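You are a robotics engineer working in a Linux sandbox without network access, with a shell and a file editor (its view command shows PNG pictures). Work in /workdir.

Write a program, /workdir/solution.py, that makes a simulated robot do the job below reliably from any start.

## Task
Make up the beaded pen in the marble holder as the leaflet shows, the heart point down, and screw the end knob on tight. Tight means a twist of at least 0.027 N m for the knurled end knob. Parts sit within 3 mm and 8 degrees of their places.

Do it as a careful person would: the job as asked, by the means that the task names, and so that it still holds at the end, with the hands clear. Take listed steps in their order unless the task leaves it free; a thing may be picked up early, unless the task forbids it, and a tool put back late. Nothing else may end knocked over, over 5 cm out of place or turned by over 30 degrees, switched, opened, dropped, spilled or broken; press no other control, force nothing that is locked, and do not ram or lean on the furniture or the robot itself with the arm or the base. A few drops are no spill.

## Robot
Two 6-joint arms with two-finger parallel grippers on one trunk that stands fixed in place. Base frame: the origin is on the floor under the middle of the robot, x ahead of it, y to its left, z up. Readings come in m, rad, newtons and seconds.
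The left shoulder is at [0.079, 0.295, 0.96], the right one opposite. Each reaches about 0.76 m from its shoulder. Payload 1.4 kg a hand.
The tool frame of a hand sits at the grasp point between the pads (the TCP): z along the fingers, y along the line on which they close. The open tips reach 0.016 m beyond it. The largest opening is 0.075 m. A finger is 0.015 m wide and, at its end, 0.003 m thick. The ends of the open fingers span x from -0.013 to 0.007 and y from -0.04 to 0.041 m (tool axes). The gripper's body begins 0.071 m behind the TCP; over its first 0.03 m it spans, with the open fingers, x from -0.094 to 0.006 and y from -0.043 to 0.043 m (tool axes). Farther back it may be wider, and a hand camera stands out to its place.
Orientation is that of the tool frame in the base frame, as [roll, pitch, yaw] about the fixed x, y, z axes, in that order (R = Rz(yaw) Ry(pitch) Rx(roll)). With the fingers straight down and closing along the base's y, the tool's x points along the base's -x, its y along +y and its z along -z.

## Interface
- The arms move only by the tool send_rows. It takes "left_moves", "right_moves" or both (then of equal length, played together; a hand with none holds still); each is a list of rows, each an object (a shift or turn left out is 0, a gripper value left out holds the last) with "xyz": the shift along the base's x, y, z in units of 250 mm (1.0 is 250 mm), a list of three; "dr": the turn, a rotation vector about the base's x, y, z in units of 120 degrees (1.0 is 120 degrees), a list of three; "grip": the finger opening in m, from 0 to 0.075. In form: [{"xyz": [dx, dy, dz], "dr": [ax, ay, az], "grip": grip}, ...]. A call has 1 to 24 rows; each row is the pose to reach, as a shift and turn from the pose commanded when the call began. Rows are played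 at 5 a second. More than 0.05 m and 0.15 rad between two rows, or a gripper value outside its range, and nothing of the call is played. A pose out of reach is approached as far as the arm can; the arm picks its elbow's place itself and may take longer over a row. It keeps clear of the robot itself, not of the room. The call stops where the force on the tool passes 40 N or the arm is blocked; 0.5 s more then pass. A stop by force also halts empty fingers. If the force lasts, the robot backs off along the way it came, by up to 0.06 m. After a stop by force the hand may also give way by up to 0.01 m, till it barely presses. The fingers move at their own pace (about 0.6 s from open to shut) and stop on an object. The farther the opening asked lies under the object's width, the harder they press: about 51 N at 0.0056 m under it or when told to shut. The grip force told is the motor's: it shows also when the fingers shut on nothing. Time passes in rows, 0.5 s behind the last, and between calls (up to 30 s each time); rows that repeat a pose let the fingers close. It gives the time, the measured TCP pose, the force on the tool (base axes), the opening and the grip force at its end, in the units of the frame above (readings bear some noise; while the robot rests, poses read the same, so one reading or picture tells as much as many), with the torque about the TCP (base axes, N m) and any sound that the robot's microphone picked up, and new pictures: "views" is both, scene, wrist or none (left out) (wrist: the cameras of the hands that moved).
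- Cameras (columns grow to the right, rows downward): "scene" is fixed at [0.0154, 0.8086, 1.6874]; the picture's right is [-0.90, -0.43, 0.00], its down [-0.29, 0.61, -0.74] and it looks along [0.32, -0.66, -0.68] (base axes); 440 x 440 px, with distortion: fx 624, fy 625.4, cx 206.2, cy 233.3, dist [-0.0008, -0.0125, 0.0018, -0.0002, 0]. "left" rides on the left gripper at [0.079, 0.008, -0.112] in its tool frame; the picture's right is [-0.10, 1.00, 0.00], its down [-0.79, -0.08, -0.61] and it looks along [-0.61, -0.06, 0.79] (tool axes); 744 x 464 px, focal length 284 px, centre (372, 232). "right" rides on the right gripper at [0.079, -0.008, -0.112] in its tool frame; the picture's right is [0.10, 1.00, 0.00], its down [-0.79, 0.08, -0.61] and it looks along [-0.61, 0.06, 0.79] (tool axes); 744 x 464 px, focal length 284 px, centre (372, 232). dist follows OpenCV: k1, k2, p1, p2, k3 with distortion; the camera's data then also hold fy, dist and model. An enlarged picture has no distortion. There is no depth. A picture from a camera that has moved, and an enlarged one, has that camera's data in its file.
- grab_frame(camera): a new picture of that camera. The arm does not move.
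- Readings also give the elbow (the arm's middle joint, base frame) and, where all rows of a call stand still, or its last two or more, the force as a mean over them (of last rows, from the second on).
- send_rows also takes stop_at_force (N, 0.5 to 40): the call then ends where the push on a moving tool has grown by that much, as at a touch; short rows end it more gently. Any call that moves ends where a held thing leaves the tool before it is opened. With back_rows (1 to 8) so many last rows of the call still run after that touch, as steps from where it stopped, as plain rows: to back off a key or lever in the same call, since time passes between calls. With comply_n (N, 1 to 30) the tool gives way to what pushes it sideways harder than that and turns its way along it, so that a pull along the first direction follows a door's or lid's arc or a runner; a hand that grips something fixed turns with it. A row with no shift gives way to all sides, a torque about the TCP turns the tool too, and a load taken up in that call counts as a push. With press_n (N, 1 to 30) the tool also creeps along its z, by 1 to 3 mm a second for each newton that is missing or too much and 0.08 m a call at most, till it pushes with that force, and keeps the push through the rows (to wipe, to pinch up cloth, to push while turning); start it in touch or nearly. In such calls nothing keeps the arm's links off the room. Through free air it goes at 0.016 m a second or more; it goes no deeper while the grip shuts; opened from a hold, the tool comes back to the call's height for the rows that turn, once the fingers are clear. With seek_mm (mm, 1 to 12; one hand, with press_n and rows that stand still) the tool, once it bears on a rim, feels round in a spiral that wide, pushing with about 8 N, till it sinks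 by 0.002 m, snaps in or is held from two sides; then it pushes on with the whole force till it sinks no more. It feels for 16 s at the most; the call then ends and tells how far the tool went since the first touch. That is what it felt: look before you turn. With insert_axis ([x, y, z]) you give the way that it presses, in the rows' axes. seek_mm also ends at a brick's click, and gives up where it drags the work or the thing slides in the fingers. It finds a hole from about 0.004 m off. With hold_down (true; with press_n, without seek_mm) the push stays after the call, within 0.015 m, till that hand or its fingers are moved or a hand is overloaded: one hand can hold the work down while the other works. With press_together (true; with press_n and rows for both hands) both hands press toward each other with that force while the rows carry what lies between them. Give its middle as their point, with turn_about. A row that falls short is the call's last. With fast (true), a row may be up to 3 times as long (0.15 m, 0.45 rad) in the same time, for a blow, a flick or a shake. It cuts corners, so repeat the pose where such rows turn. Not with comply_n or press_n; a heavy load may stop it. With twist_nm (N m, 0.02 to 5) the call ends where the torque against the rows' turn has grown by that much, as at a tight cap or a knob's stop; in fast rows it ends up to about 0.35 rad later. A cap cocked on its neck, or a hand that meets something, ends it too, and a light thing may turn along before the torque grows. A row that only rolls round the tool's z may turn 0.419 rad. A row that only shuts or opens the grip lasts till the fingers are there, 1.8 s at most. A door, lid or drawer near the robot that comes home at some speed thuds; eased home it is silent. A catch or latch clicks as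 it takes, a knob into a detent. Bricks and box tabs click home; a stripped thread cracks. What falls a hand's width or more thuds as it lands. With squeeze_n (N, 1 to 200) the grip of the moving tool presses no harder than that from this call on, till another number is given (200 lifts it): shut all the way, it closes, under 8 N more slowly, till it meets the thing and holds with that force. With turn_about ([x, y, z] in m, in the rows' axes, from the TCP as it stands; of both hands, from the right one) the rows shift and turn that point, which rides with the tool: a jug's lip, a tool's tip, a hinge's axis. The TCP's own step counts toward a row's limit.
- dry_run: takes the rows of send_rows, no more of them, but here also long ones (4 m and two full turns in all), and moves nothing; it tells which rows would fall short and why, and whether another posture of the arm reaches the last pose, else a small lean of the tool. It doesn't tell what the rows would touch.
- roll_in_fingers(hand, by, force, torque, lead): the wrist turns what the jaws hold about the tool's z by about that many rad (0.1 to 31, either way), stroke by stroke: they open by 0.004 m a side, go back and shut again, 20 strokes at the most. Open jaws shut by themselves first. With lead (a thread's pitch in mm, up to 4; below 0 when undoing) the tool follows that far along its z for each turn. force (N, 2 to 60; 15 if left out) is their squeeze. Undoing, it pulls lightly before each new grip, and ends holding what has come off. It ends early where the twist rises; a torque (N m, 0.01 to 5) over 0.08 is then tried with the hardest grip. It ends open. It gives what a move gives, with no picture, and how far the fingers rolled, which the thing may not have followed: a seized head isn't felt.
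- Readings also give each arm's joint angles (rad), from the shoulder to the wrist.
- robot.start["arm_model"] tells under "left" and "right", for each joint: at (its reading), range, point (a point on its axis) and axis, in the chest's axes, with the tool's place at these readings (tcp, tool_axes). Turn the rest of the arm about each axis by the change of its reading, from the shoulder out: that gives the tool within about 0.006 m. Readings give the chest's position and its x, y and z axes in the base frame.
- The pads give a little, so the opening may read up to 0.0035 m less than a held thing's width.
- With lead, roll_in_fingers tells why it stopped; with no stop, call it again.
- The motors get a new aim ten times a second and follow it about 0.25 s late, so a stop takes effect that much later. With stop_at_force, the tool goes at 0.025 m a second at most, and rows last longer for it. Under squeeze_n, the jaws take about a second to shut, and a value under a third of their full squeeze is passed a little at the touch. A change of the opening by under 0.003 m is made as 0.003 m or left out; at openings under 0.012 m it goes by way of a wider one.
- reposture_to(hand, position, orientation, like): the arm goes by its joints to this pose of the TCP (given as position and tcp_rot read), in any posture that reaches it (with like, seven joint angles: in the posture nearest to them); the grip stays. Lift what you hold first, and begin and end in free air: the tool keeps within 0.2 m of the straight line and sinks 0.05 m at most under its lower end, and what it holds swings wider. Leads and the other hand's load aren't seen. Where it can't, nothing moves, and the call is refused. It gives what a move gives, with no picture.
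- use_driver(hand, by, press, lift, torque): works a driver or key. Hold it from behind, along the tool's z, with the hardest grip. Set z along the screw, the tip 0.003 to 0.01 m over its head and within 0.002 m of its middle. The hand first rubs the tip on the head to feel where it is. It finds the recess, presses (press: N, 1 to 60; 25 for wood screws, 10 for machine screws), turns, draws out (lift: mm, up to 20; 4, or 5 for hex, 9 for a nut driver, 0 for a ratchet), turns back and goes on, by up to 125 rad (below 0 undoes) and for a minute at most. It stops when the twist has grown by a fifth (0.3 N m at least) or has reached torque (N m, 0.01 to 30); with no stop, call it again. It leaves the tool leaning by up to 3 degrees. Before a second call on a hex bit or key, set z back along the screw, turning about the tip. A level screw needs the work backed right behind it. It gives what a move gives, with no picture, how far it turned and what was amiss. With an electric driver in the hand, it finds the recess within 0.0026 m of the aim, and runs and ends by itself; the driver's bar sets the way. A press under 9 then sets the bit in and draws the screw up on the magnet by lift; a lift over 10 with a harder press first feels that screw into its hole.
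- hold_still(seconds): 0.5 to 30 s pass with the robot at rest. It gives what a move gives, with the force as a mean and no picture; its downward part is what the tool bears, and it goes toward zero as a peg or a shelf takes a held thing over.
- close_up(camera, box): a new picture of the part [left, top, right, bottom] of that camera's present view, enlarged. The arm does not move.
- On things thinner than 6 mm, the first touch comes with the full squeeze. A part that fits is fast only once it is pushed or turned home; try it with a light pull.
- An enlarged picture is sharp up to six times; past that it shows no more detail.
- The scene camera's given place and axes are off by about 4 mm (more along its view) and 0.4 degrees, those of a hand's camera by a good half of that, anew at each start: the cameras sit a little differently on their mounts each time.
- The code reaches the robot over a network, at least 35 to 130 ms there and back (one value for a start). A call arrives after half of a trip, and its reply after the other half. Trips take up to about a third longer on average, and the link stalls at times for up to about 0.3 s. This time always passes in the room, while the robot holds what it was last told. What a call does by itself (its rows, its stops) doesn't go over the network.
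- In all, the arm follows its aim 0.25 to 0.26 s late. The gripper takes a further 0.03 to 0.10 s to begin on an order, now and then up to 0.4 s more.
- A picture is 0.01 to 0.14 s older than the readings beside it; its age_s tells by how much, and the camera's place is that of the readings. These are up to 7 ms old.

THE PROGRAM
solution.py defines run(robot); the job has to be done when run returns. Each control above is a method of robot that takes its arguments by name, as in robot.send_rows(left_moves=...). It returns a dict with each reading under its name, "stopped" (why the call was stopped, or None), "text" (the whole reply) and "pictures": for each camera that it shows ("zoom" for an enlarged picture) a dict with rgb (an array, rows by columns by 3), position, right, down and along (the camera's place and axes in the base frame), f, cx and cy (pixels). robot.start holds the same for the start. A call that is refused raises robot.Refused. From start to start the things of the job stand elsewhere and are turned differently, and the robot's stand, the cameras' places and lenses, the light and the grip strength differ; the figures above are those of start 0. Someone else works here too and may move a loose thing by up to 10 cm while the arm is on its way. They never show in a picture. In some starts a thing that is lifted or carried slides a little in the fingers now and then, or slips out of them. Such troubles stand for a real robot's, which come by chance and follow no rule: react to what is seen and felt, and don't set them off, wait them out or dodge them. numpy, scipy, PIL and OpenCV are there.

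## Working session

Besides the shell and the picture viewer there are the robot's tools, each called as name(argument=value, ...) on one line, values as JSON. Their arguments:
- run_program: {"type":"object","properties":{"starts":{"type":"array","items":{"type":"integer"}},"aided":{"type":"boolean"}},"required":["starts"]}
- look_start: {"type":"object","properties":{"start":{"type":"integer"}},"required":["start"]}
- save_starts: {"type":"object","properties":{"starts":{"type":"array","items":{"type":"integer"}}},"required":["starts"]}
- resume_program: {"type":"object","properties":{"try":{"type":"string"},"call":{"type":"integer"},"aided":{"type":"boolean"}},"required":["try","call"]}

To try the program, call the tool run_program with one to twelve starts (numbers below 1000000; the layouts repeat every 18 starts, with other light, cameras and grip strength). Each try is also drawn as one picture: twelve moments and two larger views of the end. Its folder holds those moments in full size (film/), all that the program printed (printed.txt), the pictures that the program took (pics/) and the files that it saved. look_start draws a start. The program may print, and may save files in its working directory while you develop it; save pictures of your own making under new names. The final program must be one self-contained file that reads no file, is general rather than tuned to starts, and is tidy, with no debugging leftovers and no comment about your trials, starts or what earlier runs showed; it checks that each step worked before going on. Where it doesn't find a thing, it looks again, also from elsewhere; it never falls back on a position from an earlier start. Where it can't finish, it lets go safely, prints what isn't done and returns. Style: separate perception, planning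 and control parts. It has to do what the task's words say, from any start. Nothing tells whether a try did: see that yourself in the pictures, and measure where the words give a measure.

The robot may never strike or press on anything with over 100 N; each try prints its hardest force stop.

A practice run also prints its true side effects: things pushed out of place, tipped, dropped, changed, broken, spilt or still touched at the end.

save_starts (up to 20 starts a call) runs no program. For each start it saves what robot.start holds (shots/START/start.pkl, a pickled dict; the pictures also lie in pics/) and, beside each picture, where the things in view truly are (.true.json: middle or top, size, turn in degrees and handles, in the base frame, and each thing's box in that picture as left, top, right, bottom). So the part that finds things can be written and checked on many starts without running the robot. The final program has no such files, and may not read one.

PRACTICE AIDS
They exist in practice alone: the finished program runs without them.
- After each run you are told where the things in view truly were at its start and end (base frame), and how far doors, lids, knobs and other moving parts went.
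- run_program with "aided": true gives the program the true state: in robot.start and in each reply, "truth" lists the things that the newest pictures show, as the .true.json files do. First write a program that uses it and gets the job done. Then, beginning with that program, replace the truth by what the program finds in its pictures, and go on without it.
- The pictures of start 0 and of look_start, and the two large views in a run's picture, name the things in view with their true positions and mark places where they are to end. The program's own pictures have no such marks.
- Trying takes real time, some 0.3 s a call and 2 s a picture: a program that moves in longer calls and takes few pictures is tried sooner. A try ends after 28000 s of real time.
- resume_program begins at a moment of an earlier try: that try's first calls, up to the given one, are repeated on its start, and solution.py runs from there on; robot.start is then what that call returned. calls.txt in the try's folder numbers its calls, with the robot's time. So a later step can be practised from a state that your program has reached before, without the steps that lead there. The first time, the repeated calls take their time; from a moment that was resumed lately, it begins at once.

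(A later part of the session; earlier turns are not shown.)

View /workdir/a.png

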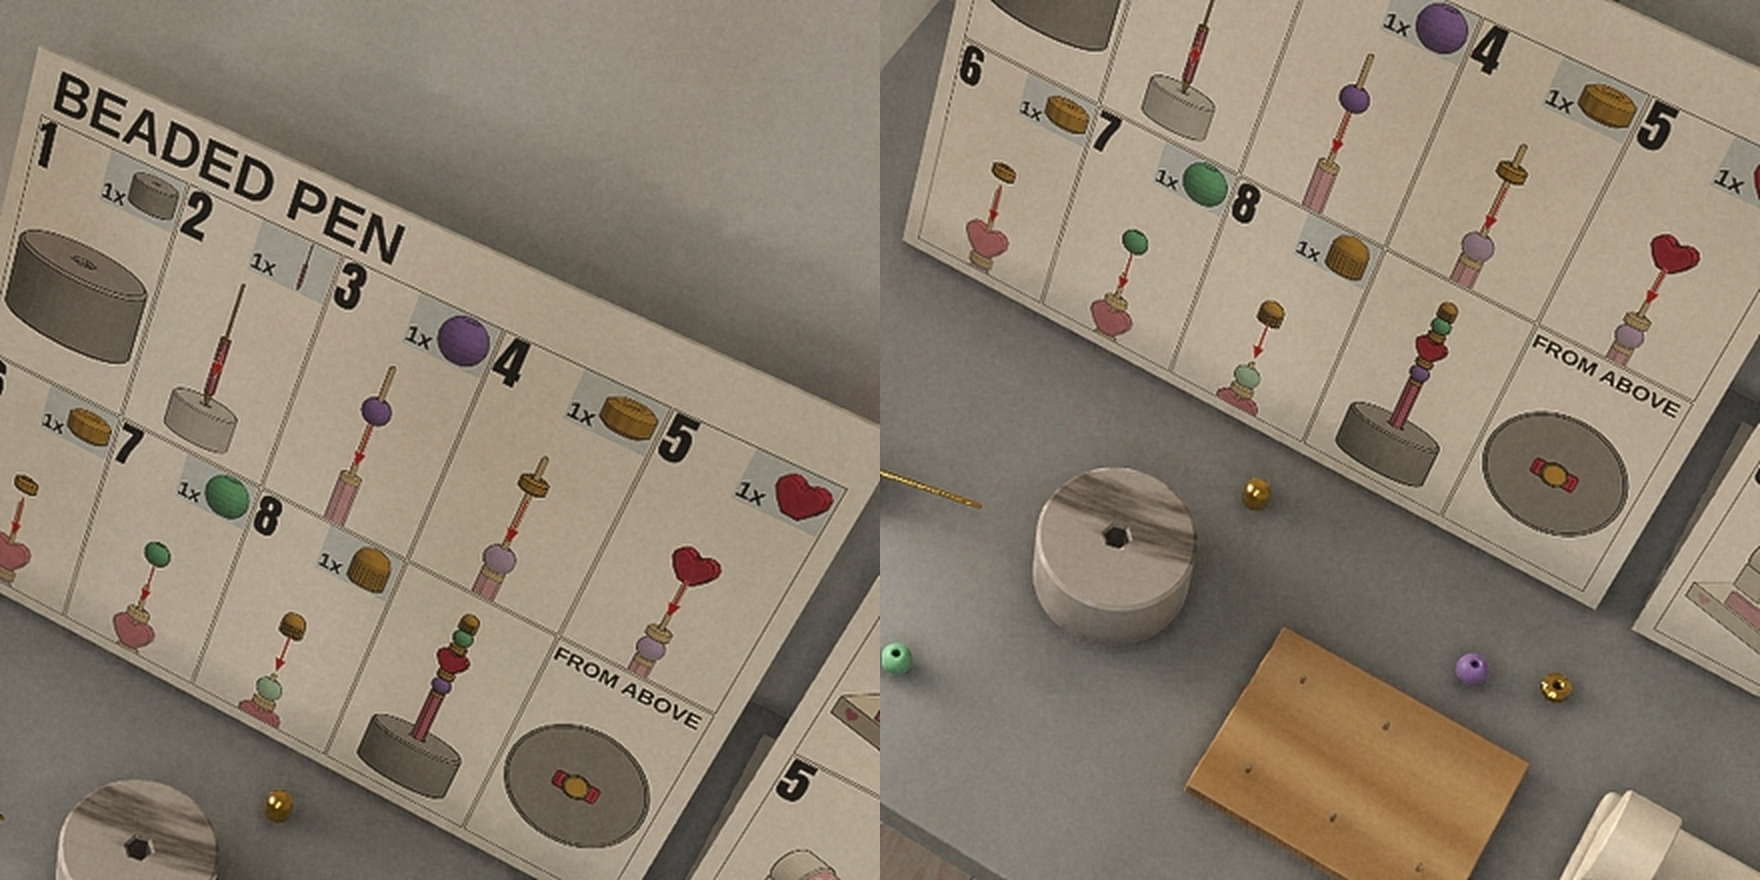

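View /workdir/b.png

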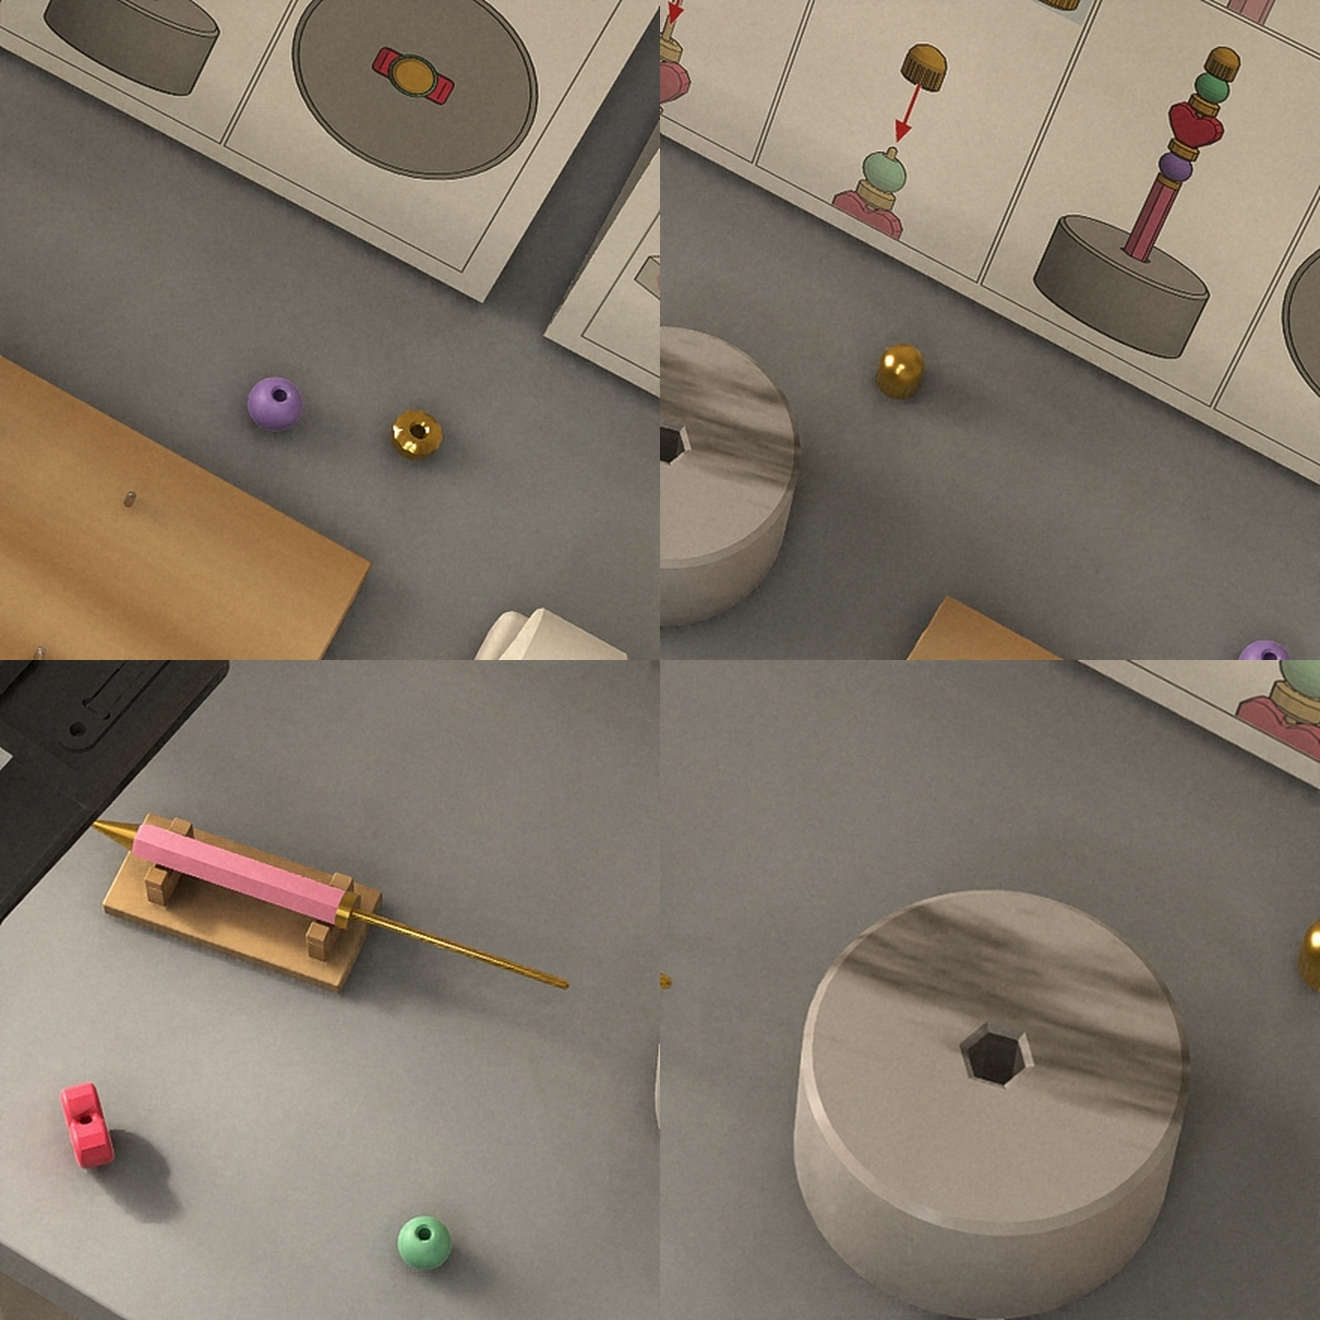

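```bash
cd /workdir; mkdir -p dev; cat > dev/kin.py <<'E'
import numpy as np
from scipy.spatial.transform import Rotation as Rot
J=[0,1,3,4,5,6]
def rv(v): return Rot.from_rotvec(v).as_matrix()
def lg(R): return Rot.from_matrix(R).as_rotvec()
def eul(r): return Rot.from_euler('xyz',r).as_matrix()
class Kin:
    def __init__(s,start,side):
        m=start['arm_model'][side]
        s.at=np.array(m['at'])[J]; s.range=np.array(m['range'])[J]
        C=np.array(start['chest position']); A=np.array(start['chest axes']).T
        s.pt=np.array(m['point'])[J]@A.T+C
        s.ax=np.array(m['axis'])[J]@A.T; s.ax/=np.linalg.norm(s.ax,axis=1)[:,None]
        s.p0=A@np.array(m['tcp'])+C
        s.R0=Rot.from_matrix(A@np.array(m['tool_axes']).T).as_matrix()
    def fk(s,q,full=False):
        R=np.eye(3);t=np.zeros(3);P=[];A=[]
        for i in range(6):
            P.append(R@s.pt[i]+t);A.append(R@s.ax[i])
            Ri=rv(s.ax[i]*(q[i]-s.at[i]))
            t=t+R@(s.pt[i]-Ri@s.pt[i]);R=R@Ri
        p=R@s.p0+t
        if full: return p,R@s.R0,np.array(P),np.array(A)
        return p,R@s.R0
    def jac(s,q):
        p,R,P,A=s.fk(q,True)
        return p,R,np.vstack([np.cross(A,p-P).T,A.T])
    def ik(s,p,R,q0,it=40):
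        q=np.array(q0,float)
        for _ in range(it):
            pp,RR,Jm=s.jac(q)
            e=np.r_[p-pp,lg(R@RR.T)]
            if np.abs(e).max()<1e-6: break
            dq=np.linalg.solve(Jm.T@Jm+1e-6*np.eye(6),Jm.T@e)
            q=np.clip(q+dq*min(1,0.4/np.abs(dq).max()),s.range[:,0],s.range[:,1])
        return q,np.abs(e).max()
def toolR(yaw,tilt):
    return rv([0,0,yaw])@rv([0,-tilt,0])@np.diag([-1.,1,-1])
E
cat > dev/t1.py <<'E'
import pickle,sys
sys.path.insert(0,'dev')
from kin import *
np.set_printoptions(precision=4,suppress=True,linewidth=150)
st=pickle.load(open('shots/0/start.pkl','rb'))
for side in ['left','right']:
    K=Kin(st,side)
    p,R,P,A=K.fk([0,0,np.pi/2,0,np.pi/2,0],True)
    print(side,p);print(R);print(P);print(A)
    for s in [1,3,7]:
        s2=pickle.load(open(f'shots/{s}/start.pkl','rb'))
        q=np.array(s2[side+'_joint angles'])[J]
        p,R=K.fk(q); print(p-s2[side+'_position'],lg(R@eul(s2[side+'_tcp_rot']).T))
K=Kin(st,'left')
for z in [0.75,0.91]:
  for tilt in [-40,-20,0,15,30,45]:
    out=[]
    for yaw in [0,30,60,90,110]:
        best=[]
        for r in np.arange(0.15,0.8,0.01):
            q,e=K.ik(np.array([0.06+r,0.3,z]),toolR(np.radians(yaw),np.radians(tilt)),[0,0.5,1.5,1,1.57,np.radians(yaw)])
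            if e<1e-4: best.append(r)
        out.append((round(min(best),2),round(max(best),2)) if best else None)
    print(z,tilt,[tuple(map(float,o)) if o else None for o in out])
E
python3 dev/t1.py; pip list 2>/dev/null | head -30
```

```text
left [0.5653 0.2998 1.2399]
[[-0.0001  0.0001  1.    ]
 [-0.0001  1.     -0.0001]
 [-1.     -0.0001 -0.0001]]
[[0.06   0.2998 0.919 ]
 [0.08   0.2998 0.9599]
 [0.08   0.2998 1.2239]
 [0.325  0.2998 1.2838]
 [0.399  0.2998 1.3234]
 [0.4343 0.2999 1.2839]]
[[ 0.      0.     -1.    ]
 [-0.      1.      0.    ]
 [-0.      1.     -0.    ]
 [-0.      1.     -0.    ]
 [ 0.0002  0.      1.    ]
 [-1.      0.0001  0.0001]]
[-0.0001 -0.      0.0001] [ 0.0005 -0.0001 -0.0003]
[-0.0002  0.0001 -0.0003] [-0.0006  0.0007  0.0006]
[-0.0003  0.     -0.0001] [ 0.0006  0.0007 -0.0004]
right [ 0.5653 -0.3002  1.2398]
[[-0.0001  0.0001  1.    ]
 [-0.0001  1.     -0.0001]
 [-1.     -0.0001 -0.0001]]
[[ 0.06   -0.3002  0.919 ]
 [ 0.08   -0.3002  0.9599]
 [ 0.08   -0.3001  1.2239]
 [ 0.325  -0.3002  1.2839]
 [ 0.399  -0.3002  1.3234]
 [ 0.4343 -0.3001  1.2838]]
[[ 0.      0.      1.    ]
 [-0.      1.      0.    ]
 [-0.      1.      0.    ]
 [-0.      1.      0.    ]
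 [-0.     -0.     -1.    ]
 [ 1.     -0.0001 -0.    ]]
[ 0.     -0.0003  0.0001] [-0.0008  0.0013 -0.0004]
[-0.0002  0.0002  0.0001] [-0.0008 -0.0009  0.0005]
[-0.0003  0.0003 -0.0002] [ 0.0006 -0.0001  0.0004]
0.75 -40 [(0.15, 0.3), (0.15, 0.33), (0.15, 0.39), (0.15, 0.49), (0.15, 0.57)]
0.75 -20 [(0.15, 0.4), (0.15, 0.42), (0.15, 0.46), (0.15, 0.52), (0.15, 0.56)]
0.75 0 [(0.15, 0.49), (0.15, 0.49), (0.15, 0.51), (0.15, 0.53), (0.15, 0.54)]
0.75 15 [(0.15, 0.55), (0.15, 0.55), (0.15, 0.54), (0.15, 0.53), (0.15, 0.52)]
0.75 30 [(0.19, 0.61), (0.17, 0.6), (0.15, 0.57), (0.15, 0.53), None]
0.75 45 [(0.25, 0.67), (0.22, 0.65), (0.15, 0.6), (0.23, 0.51), None]
0.91 -40 [(0.15, 0.19), (0.15, 0.21), (0.15, 0.3), (0.15, 0.46), (0.15, 0.55)]
0.91 -20 [(0.15, 0.32), (0.15, 0.34), (0.15, 0.39), (0.15, 0.48), (0.15, 0.53)]
0.91 0 [(0.15, 0.44), (0.15, 0.45), (0.15, 0.46), (0.15, 0.48), (0.15, 0.5)]
0.91 15 [(0.15, 0.51), (0.15, 0.51), (0.15, 0.5), (0.15, 0.48), (0.15, 0.46)]
0.91 30 [(0.15, 0.58), (0.15, 0.57), (0.15, 0.54), (0.15, 0.47), None]
0.91 45 [(0.15, 0.65), (0.15, 0.63), (0.15, 0.57), (0.23, 0.45), None]
```

```bash
cd /workdir; cat > dev/rb.py <<'E'
import numpy as np,pickle
from kin import *
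class Rb:
    def __init__(s,robot):
        s.r=robot; s.last=robot.start; s.log=[]
        s.K={h:Kin(robot.start,h) for h in ('left','right')} if 'arm_model' in robot.start else {h:Kin(pickle.load(open('/workdir/shots/0/start.pkl','rb')),h) for h in ('left','right')}
    def pose(s,h): return np.array(s.last[h+'_position']),eul(s.last[h+'_tcp_rot'])
    def q(s,h): return np.array(s.last[h+'_joint angles'])[J]
    def rec(s,tag,r,**k):
        d={a:b for a,b in r.items() if a!='pictures'}
        d['tag']=tag; d.update(k)
        d['pics']=r.get('pictures')
        s.log.append(d)
    def rows(s,h,rows,tag='',**k):
        r=s.r.send_rows(**{h+'_moves':rows},**k); s.last=r; s.rec(tag,r,rows=rows,hand=h); return r
    def rel(s,h,d,w=(0,0,0),hold=1,grip=None,n=None,**k):
        d=np.array(d,float);w=np.array(w,float)
        n=n or int(max(1,np.ceil(np.linalg.norm(d)/0.03),np.ceil(np.linalg.norm(w)/0.12)))
        rows=[{'xyz':list(d*i/n/0.25),'dr':list(w*i/n/np.radians(120))} for i in range(1,n+1)]
        rows+=[dict(rows[-1]) for _ in range(hold)]
        if grip is not None:
            for r in rows: r['grip']=grip
        return s.rows(h,rows,**k)
    def go(s,h,p,R,**k):
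        p0,R0=s.pose(h)
        return s.rel(h,np.array(p)-p0,lg(R@R0.T),**k)
    def zoom(s,cam,box,tag=''):
        r=s.r.close_up(camera=cam,box=[int(b) for b in box]); s.rec(tag,r,cam=cam,box=box); return r['pictures']['zoom']
    def save(s): pickle.dump(s.log,open('log.pkl','wb'))
E
cat > solution.py <<'E'
import sys,os
sys.path.insert(0,'/workdir/dev')
from rb import *
np.set_printoptions(precision=4,suppress=True,linewidth=150)
def run(robot):
    print(os.getcwd())
    b=Rb(robot)
    yaw=np.arctan2(0.097-0.3,0.517-0.06)
    R=toolR(yaw,np.radians(30)); p=np.array([0.517,0.097,0.91])
    r=b.go('left',p,R,views='both'); print(r['text'])
    for i in range(4):
        r=b.go('left',p,R); pp,RR=b.pose('left'); print('err',(pp-p)*1000,np.degrees(lg(RR@R.T)))
    for ax in range(3):
        for st in [0.001]*10+[-0.001]*20+[0.001]*10:
            d=np.zeros(3);d[ax]=st
            r=b.rel('left',d,hold=0,tag='step'); pp,RR=b.pose('left'); print(ax,st,(pp-p)*1000,np.degrees(lg(RR@R.T)).round(2),b.q('left'),r['left_force'])
    r=robot.hold_still(seconds=10); b.last=r; pp,RR=b.pose('left'); print((pp-p)*1000)
    b.save()
E
```

```text
(no output)
```

run_program(starts=[1], aided=true)

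```text
start 1: the program ran to its end; ended at 116 s after 126 calls; force stops 0; side effects: none; picture: runs/004_start1/film.png
truly, at the start (base frame, m): marble pen holder middle [0.517, 0.097, 0.762], turned 15.0 degrees; pen barrel middle [0.489, 0.246, 0.761], turned 102.0 degrees; purple bead middle [0.566, -0.082, 0.747], turned -27.0 degrees; gold spacer middle [0.376, -0.008, 0.744], turned 122.0 degrees; heart bead middle [0.391, 0.266, 0.75], turned -131.0 degrees; gold spacer middle [0.581, -0.122, 0.744], turned -163.0 degrees; green bead middle [0.415, 0.162, 0.747], turned 51.0 degrees; knurled end knob middle [0.596, 0.056, 0.748], turned 157.0 degrees; green washi roll middle [0.454, -0.578, 0.767], turned 0.0 degrees; roll rest middle [0.455, -0.55, 0.745], turned -90.0 degrees; pen rest middle [0.483, 0.275, 0.75], turned -78.0 degrees; pink washi roll middle [0.544, -0.523, 0.767], turned 0.0 degrees; washi dispenser middle [0.487, -0.22, 0.78], turned -90.0 degrees; roll rest middle [0.545, -0.55, 0.745], turned -90.0 degrees; wooden spindle middle [0.499, -0.669, 0.76], turned 0.0 degrees; spindle rest middle [0.5, -0.675, 0.745], turned -90.0 degrees
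truly, at the end (base frame, m): marble pen holder middle [0.517, 0.097, 0.762], turned 15.0 degrees; pen barrel middle [0.489, 0.246, 0.761], turned 102.0 degrees; purple bead middle [0.566, -0.082, 0.747], turned -27.0 degrees; gold spacer middle [0.376, -0.008, 0.744], turned 122.0 degrees; heart bead middle [0.391, 0.266, 0.75], turned -131.0 degrees; gold spacer middle [0.581, -0.122, 0.744], turned -163.0 degrees; green bead middle [0.415, 0.162, 0.747], turned 51.0 degrees; knurled end knob middle [0.596, 0.056, 0.748], turned 157.0 degrees; leaflet middle [0.704, 0.09, 0.883], turned -90.0 degrees; bead board middle [0.485, -0.06, 0.748], turned -90.0 degrees; pen rest middle [0.483, 0.275, 0.75], turned -78.0 degrees; green washi roll middle [0.454, -0.578, 0.767], turned 0.0 degrees; roll rest middle [0.455, -0.55, 0.745], turned -90.0 degrees; washi dispenser middle [0.487, -0.22, 0.78], turned -90.0 degrees; pink washi roll middle [0.544, -0.523, 0.767], turned 0.0 degrees; roll rest middle [0.545, -0.55, 0.745], turned -90.0 degrees
 0.07] [0.419 0.611 1.337 0.668 1.574 0.   ] [2.7, -1.2, 0.5]
2 -0.001 [ 3.6 -1.7  1.2] [ 0.08 -0.25  0.07] [0.419 0.611 1.339 0.665 1.574 0.   ] [2.3, -1.4, 1.2]
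2 -0.001 [ 3.2 -1.4  0.2] [ 0.08 -0.25  0.07] [0.419 0.611 1.344 0.66  1.574 0.   ] [3.1, -0.6, 1.0]
2 -0.001 [ 3.8 -1.7  0.2] [ 0.04 -0.36  0.07] [0.419 0.611 1.344 0.656 1.574 0.   ] [1.7, -0.7, -0.3]
2 -0.001 [ 3.8 -1.7 -0.7] [ 0.01 -0.41  0.07] [0.419 0.611 1.349 0.651 1.574 0.   ] [4.5, -2.5, 1.3]
2 -0.001 [ 4.  -1.6 -0.9] [ 0.04 -0.36  0.07] [0.419 0.611 1.349 0.651 1.574 0.   ] [1.4, -1.0, 0.5]
2 -0.001 [ 3.6 -1.5 -2.7] [ 0.04 -0.36  0.07] [0.419 0.611 1.356 0.644 1.574 0.   ] [2.3, -0.7, 0.2]
2 -0.001 [ 4.2 -2.  -2.5] [-0.03 -0.51  0.07] [0.419 0.611 1.358 0.641 1.574 0.   ] [4.0, -1.7, 1.4]
2 -0.001 [ 3.9 -1.7 -3.5] [ 0.01 -0.41  0.07] [0.419 0.611 1.36  0.639 1.574 0.   ] [2.5, -1.1, 0.9]
2 -0.001 [ 3.9 -1.5 -4.9] [-0.03 -0.51  0.07] [0.419 0.611 1.368 0.632 1.574 0.   ] [2.2, -1.2, 1.0]
2 -0.001 [ 3.9 -1.5 -5. ] [-0.03 -0.51  0.07] [0.419 0.611 1.368 0.632 1.574 0.   ] [2.0, -1.7, 1.9]
2 -0.001 [ 4.6 -1.8 -5.1] [-0.13 -0.72  0.13] [0.419 0.611 1.368 0.628 1.574 0.   ] [-0.6, 0.5, 1.9]
2 -0.001 [ 4.3 -2.  -5.6] [-0.13 -0.72  0.07] [0.419 0.611 1.37  0.625 1.574 0.   ] [0.4, -0.5, 1.6]
2 -0.001 [ 4.8 -1.9 -5.5] [-0.13 -0.72  0.07] [0.419 0.611 1.37  0.623 1.574 0.   ] [2.0, -0.2, 1.1]
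2 -0.001 [ 4.6 -2.3 -6.4] [-0.15 -0.77  0.01] [0.419 0.611 1.374 0.62  1.574 0.   ] [1.8, -0.8, 2.3]
2 0.001 [ 4.7 -2.1 -6.3] [-0.15 -0.77  0.01] [0.419 0.611 1.374 0.618 1.574 0.   ] [0.1, -0.4, 1.4]
2 0.001 [ 4.8 -1.9 -6.4] [-0.15 -0.77  0.01] [0.419 0.611 1.374 0.618 1.574 0.   ] [0.9, -0.9, 1.6]
2 0.001 [ 4.8 -1.8 -6.4] [-0.15 -0.77  0.19] [0.419 0.611 1.374 0.618 1.574 0.   ] [1.0, -1.0, 0.4]
2 0.001 [ 4.8 -1.9 -6.4] [-0.15 -0.77  0.07] [0.419 0.611 1.374 0.62  1.574 0.   ] [-0.4, -0.1, 0.0]
2 0.001 [ 4.7 -1.9 -6.2] [-0.15 -0.77  0.07] [0.419 0.611 1.374 0.62  1.574 0.   ] [0.2, -0.3, 0.0]
2 0.001 [ 4.4 -1.8 -6.3] [-0.15 -0.77  0.07] [0.419 0.611 1.374 0.62  1.574 0.   ] [0.7, 0.0, -0.1]
2 0.001 [ 3.7 -1.6 -6.7] [-0.08 -0.62  0.07] [0.419 0.611 1.374 0.623 1.574 0.   ] [-2.1, 0.7, -0.2]
2 0.001 [ 2.8 -0.9 -6.8] [ 0.04 -0.36  0.07] [0.419 0.611 1.374 0.63  1.574 0.   ] [-1.5, -0.1, -0.9]
2 0.001 [ 2.7 -1.1 -6.4] [ 0.08 -0.25  0.01] [0.419 0.611 1.37  0.634 1.574 0.   ] [-3.3, 0.2, -1.8]
2 0.001 [ 2.2 -1.2 -5.8] [ 0.11 -0.2   0.01] [0.419 0.611 1.368 0.637 1.574 0.   ] [-2.4, 1.6, -2.9]
[ 2.8 -1.2 -5.3]
```

```bash
cd /workdir; ls runs/004_start1; head -78 runs/004_start1/printed.txt | cut -c1-130
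```

```text
calls.txt
film
film.png
log.pkl
pics
printed.txt
solution.py
/workdir/runs/004_start1
time: 2.9
left_position: [0.5135, 0.1002, 0.9124]
left_tcp_rot: [-3.134, 0.513, 2.737]
left_force: [-4.5, 3.2, -0.5]
left_moment: [0.02, 0.06, -0.01]
left_grip_width: 0.075
left_gripper_force: 0.1
left_joint angles: [0.414, 0.586, 0.0, 1.37, 0.672, 1.569, 0.007]
left_elbow: [0.212, 0.2329, 1.18]
right_position: [0.293, -0.4139, 0.9707]
right_tcp_rot: [-3.133, -0.003, 3.138]
right_force: [1.1, -0.2, 0.5]
right_moment: [0.0, 0.0, 0.0]
right_grip_width: 0.075
right_gripper_force: 0.1
right_joint angles: [-0.386, 0.105, 0.0, 1.752, 1.285, 1.581, -0.382]
right_elbow: [0.104, -0.318, 1.223]
left joints allow a turn about the tool's z of: [2.094, -2.094]
chest position: [-0.0001, 0.0, 0.9601]
chest axes: [[1.0, 0.0, 0.0], [0.0, 1.0, 0.0], [0.0, 0.0, 1.0]]
err [-0.6 -0.6 -0.3] [-0.126   0.156   0.0364]
err [-0.2 -0.9 -0.1] [ 0.0395 -0.1055 -0.1016]
err [ 0.2 -0.6  0. ] [ 0.1299 -0.1461 -0.2162]
err [ 0.3 -0.6  0. ] [ 0.1299 -0.1461 -0.2162]
0 0.001 [ 2.5 -0.1 -0.2] [ 0.08 -0.25 -0.04] [ 0.417  0.604  1.356  0.653  1.571 -0.003] [-7.2, 2.8, -2.4]
0 0.001 [ 3.9 -1.1  1. ] [-0.03 -0.51 -0.16] [ 0.417  0.607  1.349  0.653  1.573 -0.003] [-0.2, -0.3, 0.2]
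0 0.001 [ 4.2 -0.6  0.5] [ 0.01 -0.41 -0.16] [ 0.417  0.609  1.349  0.653  1.573 -0.003] [-3.9, 2.3, -1.0]
0 0.001 [ 5.1 -0.6  0.6] [-0.08 -0.49 -0.07] [ 0.415  0.611  1.344  0.653  1.573 -0.005] [-4.1, 1.2, -0.1]
0 0.001 [ 6.9 -1.5  1.1] [-0.13 -0.72 -0.04] [ 0.415  0.614  1.337  0.654  1.573 -0.005] [-4.7, 1.9, -0.6]
0 0.001 [ 8.1 -1.6  1. ] [-0.17 -0.83 -0.04] [ 0.415  0.62   1.332  0.654  1.573 -0.005] [-3.4, 0.0, 0.4]
0 0.001 [10.1 -2.6  1.5] [-0.22 -0.93 -0.04] [ 0.415  0.627  1.318  0.658  1.573 -0.005] [-5.0, 2.7, -2.0]
0 0.001 [11.5 -2.3  1.5] [-0.2  -0.88  0.07] [ 0.414  0.632  1.311  0.66   1.573 -0.005] [-5.7, 1.1, -1.7]
0 0.001 [11.5 -2.3  1.6] [-0.2  -0.88  0.07] [ 0.414  0.632  1.311  0.66   1.573 -0.005] [-5.2, 1.4, -1.1]
0 0.001 [12.2 -2.7  1.6] [-0.2  -0.88  0.07] [ 0.414  0.634  1.307  0.661  1.573 -0.005] [-5.5, 0.9, -1.9]
0 -0.001 [12.2 -2.6  1.7] [-0.24 -0.98  0.07] [ 0.414  0.634  1.307  0.661  1.573 -0.005] [-2.6, 0.9, 0.4]
0 -0.001 [12.1 -2.8  1.7] [-0.24 -0.98  0.07] [ 0.414  0.634  1.307  0.661  1.573 -0.005] [-1.8, 0.3, -0.9]
0 -0.001 [12.1 -2.7  1.7] [-0.24 -0.98  0.07] [ 0.414  0.634  1.307  0.66   1.573 -0.005] [0.5, -0.9, 0.3]
0 -0.001 [11.8 -2.9  1.4] [-0.24 -0.98 -0.04] [ 0.415  0.632  1.311  0.66   1.573 -0.003] [4.5, -2.1, 1.0]
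0 -0.001 [ 9.8 -2.  -1. ] [-0.06 -0.56 -0.04] [ 0.415  0.632  1.318  0.66   1.573 -0.005] [3.0, -0.8, 1.0]
0 -0.001 [ 8.3 -1.4 -3. ] [ 0.08 -0.25 -0.04] [ 0.415  0.632  1.325  0.658  1.573 -0.005] [3.0, -1.8, 0.3]
0 -0.001 [ 7.1 -1.3 -4.1] [ 0.15 -0.09 -0.04] [ 0.415  0.63   1.328  0.658  1.573 -0.005] [3.8, -0.8, 1.1]
0 -0.001 [ 6.  -1.  -5.6] [ 0.25  0.12 -0.04] [ 0.415  0.63   1.333  0.658  1.573 -0.005] [4.5, -1.3, 0.6]
0 -0.001 [ 4.4 -0.2 -7.5] [ 0.32  0.27 -0.04] [ 0.415  0.627  1.344  0.654  1.573 -0.005] [4.9, -2.5, 0.3]
0 -0.001 [ 4.3 -0.2 -7.5] [ 0.32  0.27 -0.04] [ 0.415  0.627  1.344  0.654  1.573 -0.005] [3.8, -1.7, 0.5]
0 -0.001 [ 3.3 -0.5 -7.2] [ 0.36  0.38 -0.16] [ 0.417  0.623  1.349  0.653  1.573 -0.005] [4.3, -1.7, -0.7]
0 -0.001 [ 2.3  0.  -7. ] [ 0.36  0.38 -0.16] [ 0.417  0.62   1.356  0.651  1.573 -0.005] [3.6, -1.8, 1.1]
0 -0.001 [ 1.2  0.1 -7.1] [ 0.36  0.38 -0.16] [ 0.417  0.614  1.363  0.649  1.573 -0.005] [3.8, -1.8, 1.2]
0 -0.001 [-0.1  0.8 -7.4] [ 0.36  0.38 -0.16] [ 0.417  0.609  1.374  0.644  1.573 -0.005] [5.2, -1.8, 0.6]
0 -0.001 [-1.   0.8 -7.3] [ 0.36  0.38 -0.16] [ 0.419  0.606  1.377  0.644  1.573 -0.003] [4.1, -2.2, 0.5]
0 -0.001 [-1.3  0.7 -6.9] [ 0.36  0.38 -0.27] [ 0.419  0.604  1.381  0.642  1.573 -0.003] [4.0, -1.1, 0.7]
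0 -0.001 [-2.2  0.7 -6.6] [ 0.36  0.38 -0.27] [ 0.419  0.6    1.384  0.642  1.573 -0.003] [4.5, -1.5, 1.0]
0 -0.001 [-3.6  0.6 -6.9] [ 0.36  0.38 -0.33] [ 0.421  0.597  1.393  0.637  1.573 -0.003] [5.0, -1.8, 0.1]
0 -0.001 [-4.7  0.6 -7.9] [ 0.39  0.43 -0.33] [ 0.422  0.593  1.4    0.634  1.573 -0.003] [3.7, -1.7, 0.5]
0 -0.001 [-6.   0.3 -7.5] [ 0.36  0.38 -0.33] [ 0.422  0.588  1.407  0.632  1.573 -0.002] [4.6, -1.5, 1.2]
0 0.001 [-6.   0.3 -7.6] [ 0.36  0.38 -0.33] [ 0.422  0.59   1.407  0.632  1.573 -0.002] [2.2, 0.0, -0.7]
0 0.001 [-5.8  0.5 -7.6] [ 0.36  0.38 -0.33] [ 0.422  0.59   1.407  0.632  1.573 -0.002] [0.6, 0.4, -0.9]
0 0.001 [-5.8  0.4 -7.5] [ 0.36  0.38 -0.33] [ 0.422  0.59   1.405  0.632  1.573 -0.002] [-0.6, 0.8, -0.6]
0 0.001 [-5.4  0.7 -7.1] [ 0.36  0.38 -0.22] [ 0.422  0.59   1.403  0.634  1.573 -0.002] [-2.0, 1.5, -0.7]
0 0.001 [-3.9  1.1 -6.5] [ 0.27  0.17 -0.16] [ 0.421  0.592  1.4    0.634  1.573 -0.003] [-7.0, 1.9, -1.4]
0 0.001 [-3.5  0.1 -5.2] [ 0.2   0.01 -0.22] [ 0.421  0.59   1.396  0.634  1.573 -0.002] [-2.5, 0.9, -1.7]
0 0.001 [-2.   0.  -3.5] [ 0.11 -0.2  -0.27] [ 0.421  0.592  1.391  0.634  1.573 -0.002] [-4.8, 1.9, -1.4]
0 0.001 [ 0.2 -0.2 -1.4] [-0.03 -0.51 -0.16] [ 0.419  0.592  1.382  0.634  1.573 -0.003] [-7.8, 2.6, -1.5]
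0 0.001 [ 0.  -0.7 -1.3] [-0.08 -0.62 -0.16] [ 0.421  0.592  1.382  0.634  1.573 -0.002] [-3.9, 1.4, -1.7]
0 0.001 [ 2.4 -1.6  0.9] [-0.2  -0.88 -0.16] [ 0.419  0.595  1.37   0.637  1.573 -0.002] [-4.3, 2.1, -0.8]
1 0.001 [ 2.8 -1.3  0.9] [-0.2  -0.88 -0.16] [ 0.419  0.597  1.368  0.637  1.573 -0.003] [-4.0, 1.8, -0.9]
1 0.001 [ 3.1 -0.9  1. ] [-0.2  -0.88 -0.04] [ 0.417  0.597  1.368  0.637  1.573 -0.003] [-3.5, 1.3, -0.4]
1 0.001 [ 3.3 -0.6  1. ] [-0.2  -0.88 -0.04] [ 0.417  0.597  1.368  0.637  1.573 -0.003] [-3.8, -0.1, -0.9]
1 0.001 [3.5 0.6 1. ] [-0.2  -0.88  0.07] [ 0.415  0.597  1.368  0.637  1.573 -0.003] [-1.7, 0.6, -0.2]
1 0.001 [4.  1.5 0.8] [-0.2  -0.88  0.07] [ 0.414  0.597  1.368  0.637  1.571 -0.005] [-1.3, 0.2, -0.4]
1 0.001 [4.7 3.4 0.9] [-0.11 -0.92  0.24] [ 0.41   0.597  1.368  0.637  1.571 -0.007] [-0.1, -0.6, -0.6]
1 0.001 [5.1 4.2 1. ] [-0.11 -0.92  0.24] [ 0.407  0.597  1.368  0.637  1.571 -0.009] [1.0, -0.9, 0.8]
1 0.001 [5.4 5.  0.8] [-0.11 -0.92  0.24] [ 0.405  0.597  1.368  0.637  1.569 -0.01 ] [0.8, -1.0, 1.1]
1 0.001 [5.9 6.1 0.4] [-0.08 -0.87  0.24] [ 0.403  0.597  1.37   0.637  1.569 -0.012] [-1.5, -0.2, 0.4]
1 0.001 [ 4.6  6.9 -0.7] [-0.03 -0.64  0.21] [ 0.401  0.595  1.375  0.637  1.569 -0.012] [4.1, -2.2, 1.0]
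1 -0.001 [ 4.5  6.8 -1. ] [-0.03 -0.64  0.21] [ 0.403  0.597  1.375  0.637  1.569 -0.012] [0.4, -0.1, 0.2]
1 -0.001 [ 4.3  6.4 -1.1] [-0.01 -0.58  0.21] [ 0.403  0.597  1.375  0.637  1.569 -0.012] [-2.0, 0.7, 0.0]
1 -0.001 [ 4.2  6.  -1.1] [-0.01 -0.71  0.07] [ 0.405  0.597  1.375  0.637  1.569 -0.012] [0.1, 0.2, -0.5]
```

View /workdir/runs/004_start1/film.png

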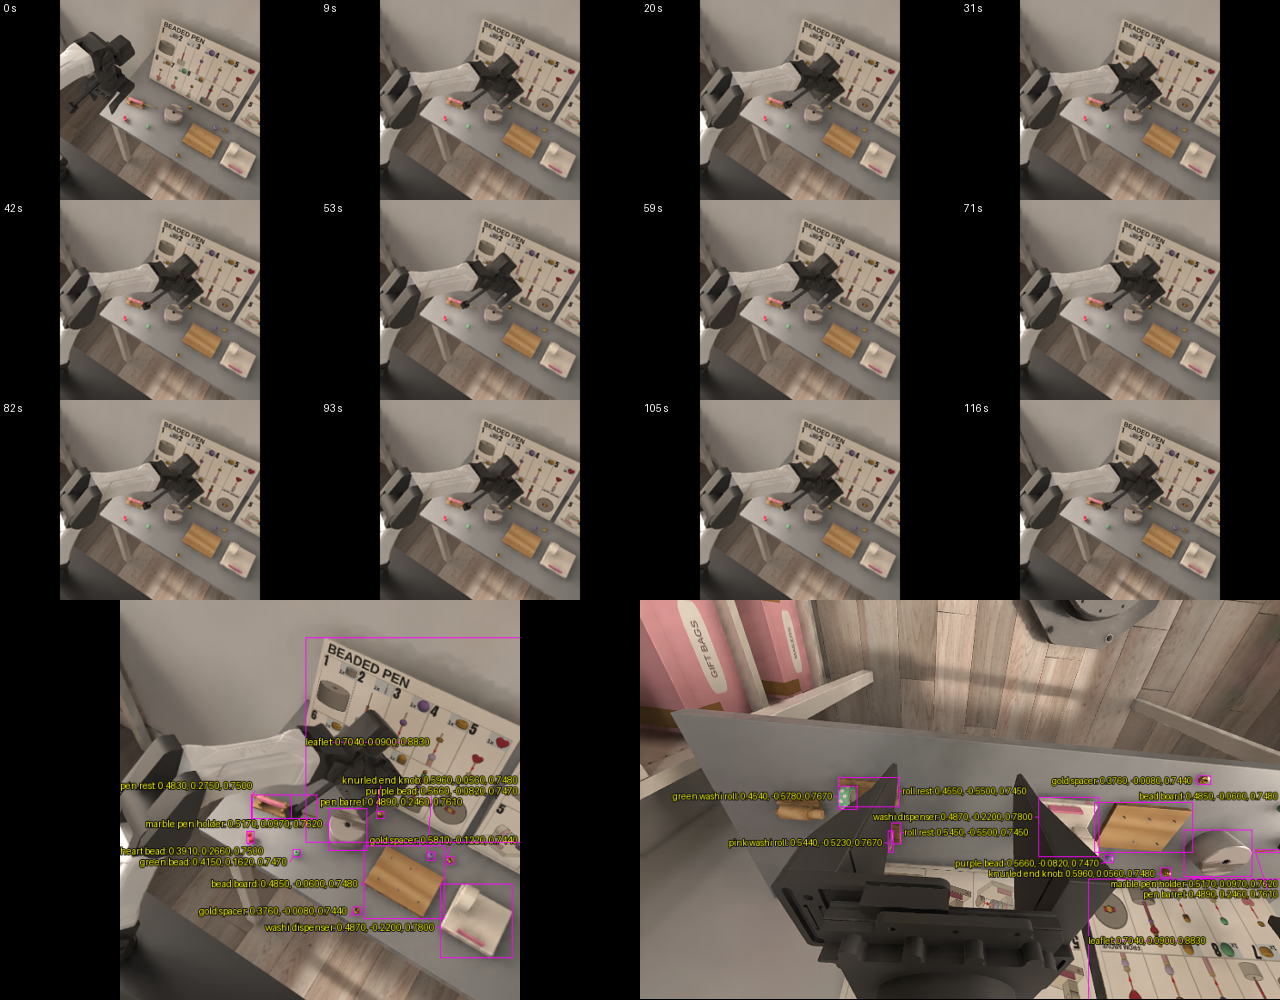

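```bash
cd /workdir; cat > solution.py <<'E'
import sys,os
sys.path.insert(0,'/workdir/dev')
from rb import *
np.set_printoptions(precision=4,suppress=True,linewidth=150)
def run(robot):
    b=Rb(robot)
    b.rec('start',robot.start)
    rng=np.random.default_rng(1)
    K=b.K['left']
    b.go('right',[0.25,-0.35,1.0],toolR(0,0))
    n=0
    while n<36:
        p=np.array([rng.uniform(0.33,0.53),rng.uniform(-0.08,0.33),rng.uniform(0.85,0.97)])
        az=np.arctan2(p[1]-0.3,p[0]-0.06)
        R=toolR(az+np.radians(rng.uniform(-35,60)),np.radians(rng.uniform(-5,42)))
        q,e=K.ik(p,R,[0,0.5,1.5,1,1.57,0])
        if e>1e-4 or q[2]<0.6: continue
        try:
            b.go('left',p,R,hold=2,views='wrist',tag='pose')
        except robot.Refused as ex:
            print(ex); continue
        n+=1
    b.go('left',[0.42,0.12,0.92],toolR(0,np.radians(0)))
    b.go('right',[0.35,-0.08,0.92],toolR(np.radians(75),np.radians(40)),views='both',tag='look')
    b.zoom('right',(190,100,560,330),'gr')
    b.rel('left',[0,0,0],grip=0.016,hold=3,views='both',tag='closed')
    b.zoom('right',(190,100,560,330),'gr')
    b.zoom('left',(310,175,434,253),'gl')
    b.save()
E
```

```text
(no output)
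```

run_program(starts=[1], aided=true)

```text
start 1: the program ran to its end; ended at 107 s after 43 calls; force stops 0; side effects: none; picture: runs/005_start1/film.png
truly, at the start (base frame, m): marble pen holder middle [0.517, 0.097, 0.762], turned 15.0 degrees; pen barrel middle [0.489, 0.246, 0.761], turned 102.0 degrees; purple bead middle [0.566, -0.082, 0.747], turned -27.0 degrees; gold spacer middle [0.376, -0.008, 0.744], turned 122.0 degrees; heart bead middle [0.391, 0.266, 0.75], turned -131.0 degrees; gold spacer middle [0.581, -0.122, 0.744], turned -163.0 degrees; green bead middle [0.415, 0.162, 0.747], turned 51.0 degrees; knurled end knob middle [0.596, 0.056, 0.748], turned 157.0 degrees; green washi roll middle [0.454, -0.578, 0.767], turned 0.0 degrees; roll rest middle [0.455, -0.55, 0.745], turned -90.0 degrees; pen rest middle [0.483, 0.275, 0.75], turned -78.0 degrees; pink washi roll middle [0.544, -0.523, 0.767], turned 0.0 degrees; washi dispenser middle [0.487, -0.22, 0.78], turned -90.0 degrees; roll rest middle [0.545, -0.55, 0.745], turned -90.0 degrees; wooden spindle middle [0.499, -0.669, 0.76], turned 0.0 degrees; spindle rest middle [0.5, -0.675, 0.745], turned -90.0 degrees
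truly, at the end (base frame, m): marble pen holder middle [0.517, 0.097, 0.762], turned 15.0 degrees; pen barrel middle [0.489, 0.246, 0.761], turned 102.0 degrees; purple bead middle [0.566, -0.082, 0.747], turned -27.0 degrees; gold spacer middle [0.376, -0.008, 0.744], turned 122.0 degrees; heart bead middle [0.391, 0.266, 0.75], turned -131.0 degrees; gold spacer middle [0.581, -0.122, 0.744], turned -163.0 degrees; green bead middle [0.415, 0.162, 0.747], turned 51.0 degrees; knurled end knob middle [0.596, 0.056, 0.748], turned 157.0 degrees; bead board middle [0.485, -0.06, 0.748], turned -90.0 degrees; washi dispenser middle [0.487, -0.22, 0.78], turned -90.0 degrees; pen rest middle [0.483, 0.275, 0.75], turned -78.0 degrees; leaflet middle [0.704, 0.09, 0.883], turned -90.0 degrees; leaflet middle [0.703, -0.35, 0.883], turned -90.0 degrees
```

```bash
cd /workdir; python3 -c "
import pickle
from PIL import Image
L=pickle.load(open('runs/005_start1/log.pkl','rb'))
ims=[d['pics']['left']['rgb'] for d in L if d['tag']=='pose'][:3]+[d['pics']['zoom']['rgb'] for d in L if d['tag'] in('gr','gl')]
M=Image.new('RGB',(744*2,464*3))
for i,a in enumerate(ims): print(a.shape);M.paste(Image.fromarray(a),(744*(i//3),464*(i%3)))
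M.save('a.png')
"
```

```text
(464, 744, 3)
(464, 744, 3)
(464, 744, 3)
(464, 744, 3)
(464, 744, 3)
(464, 744, 3)
```

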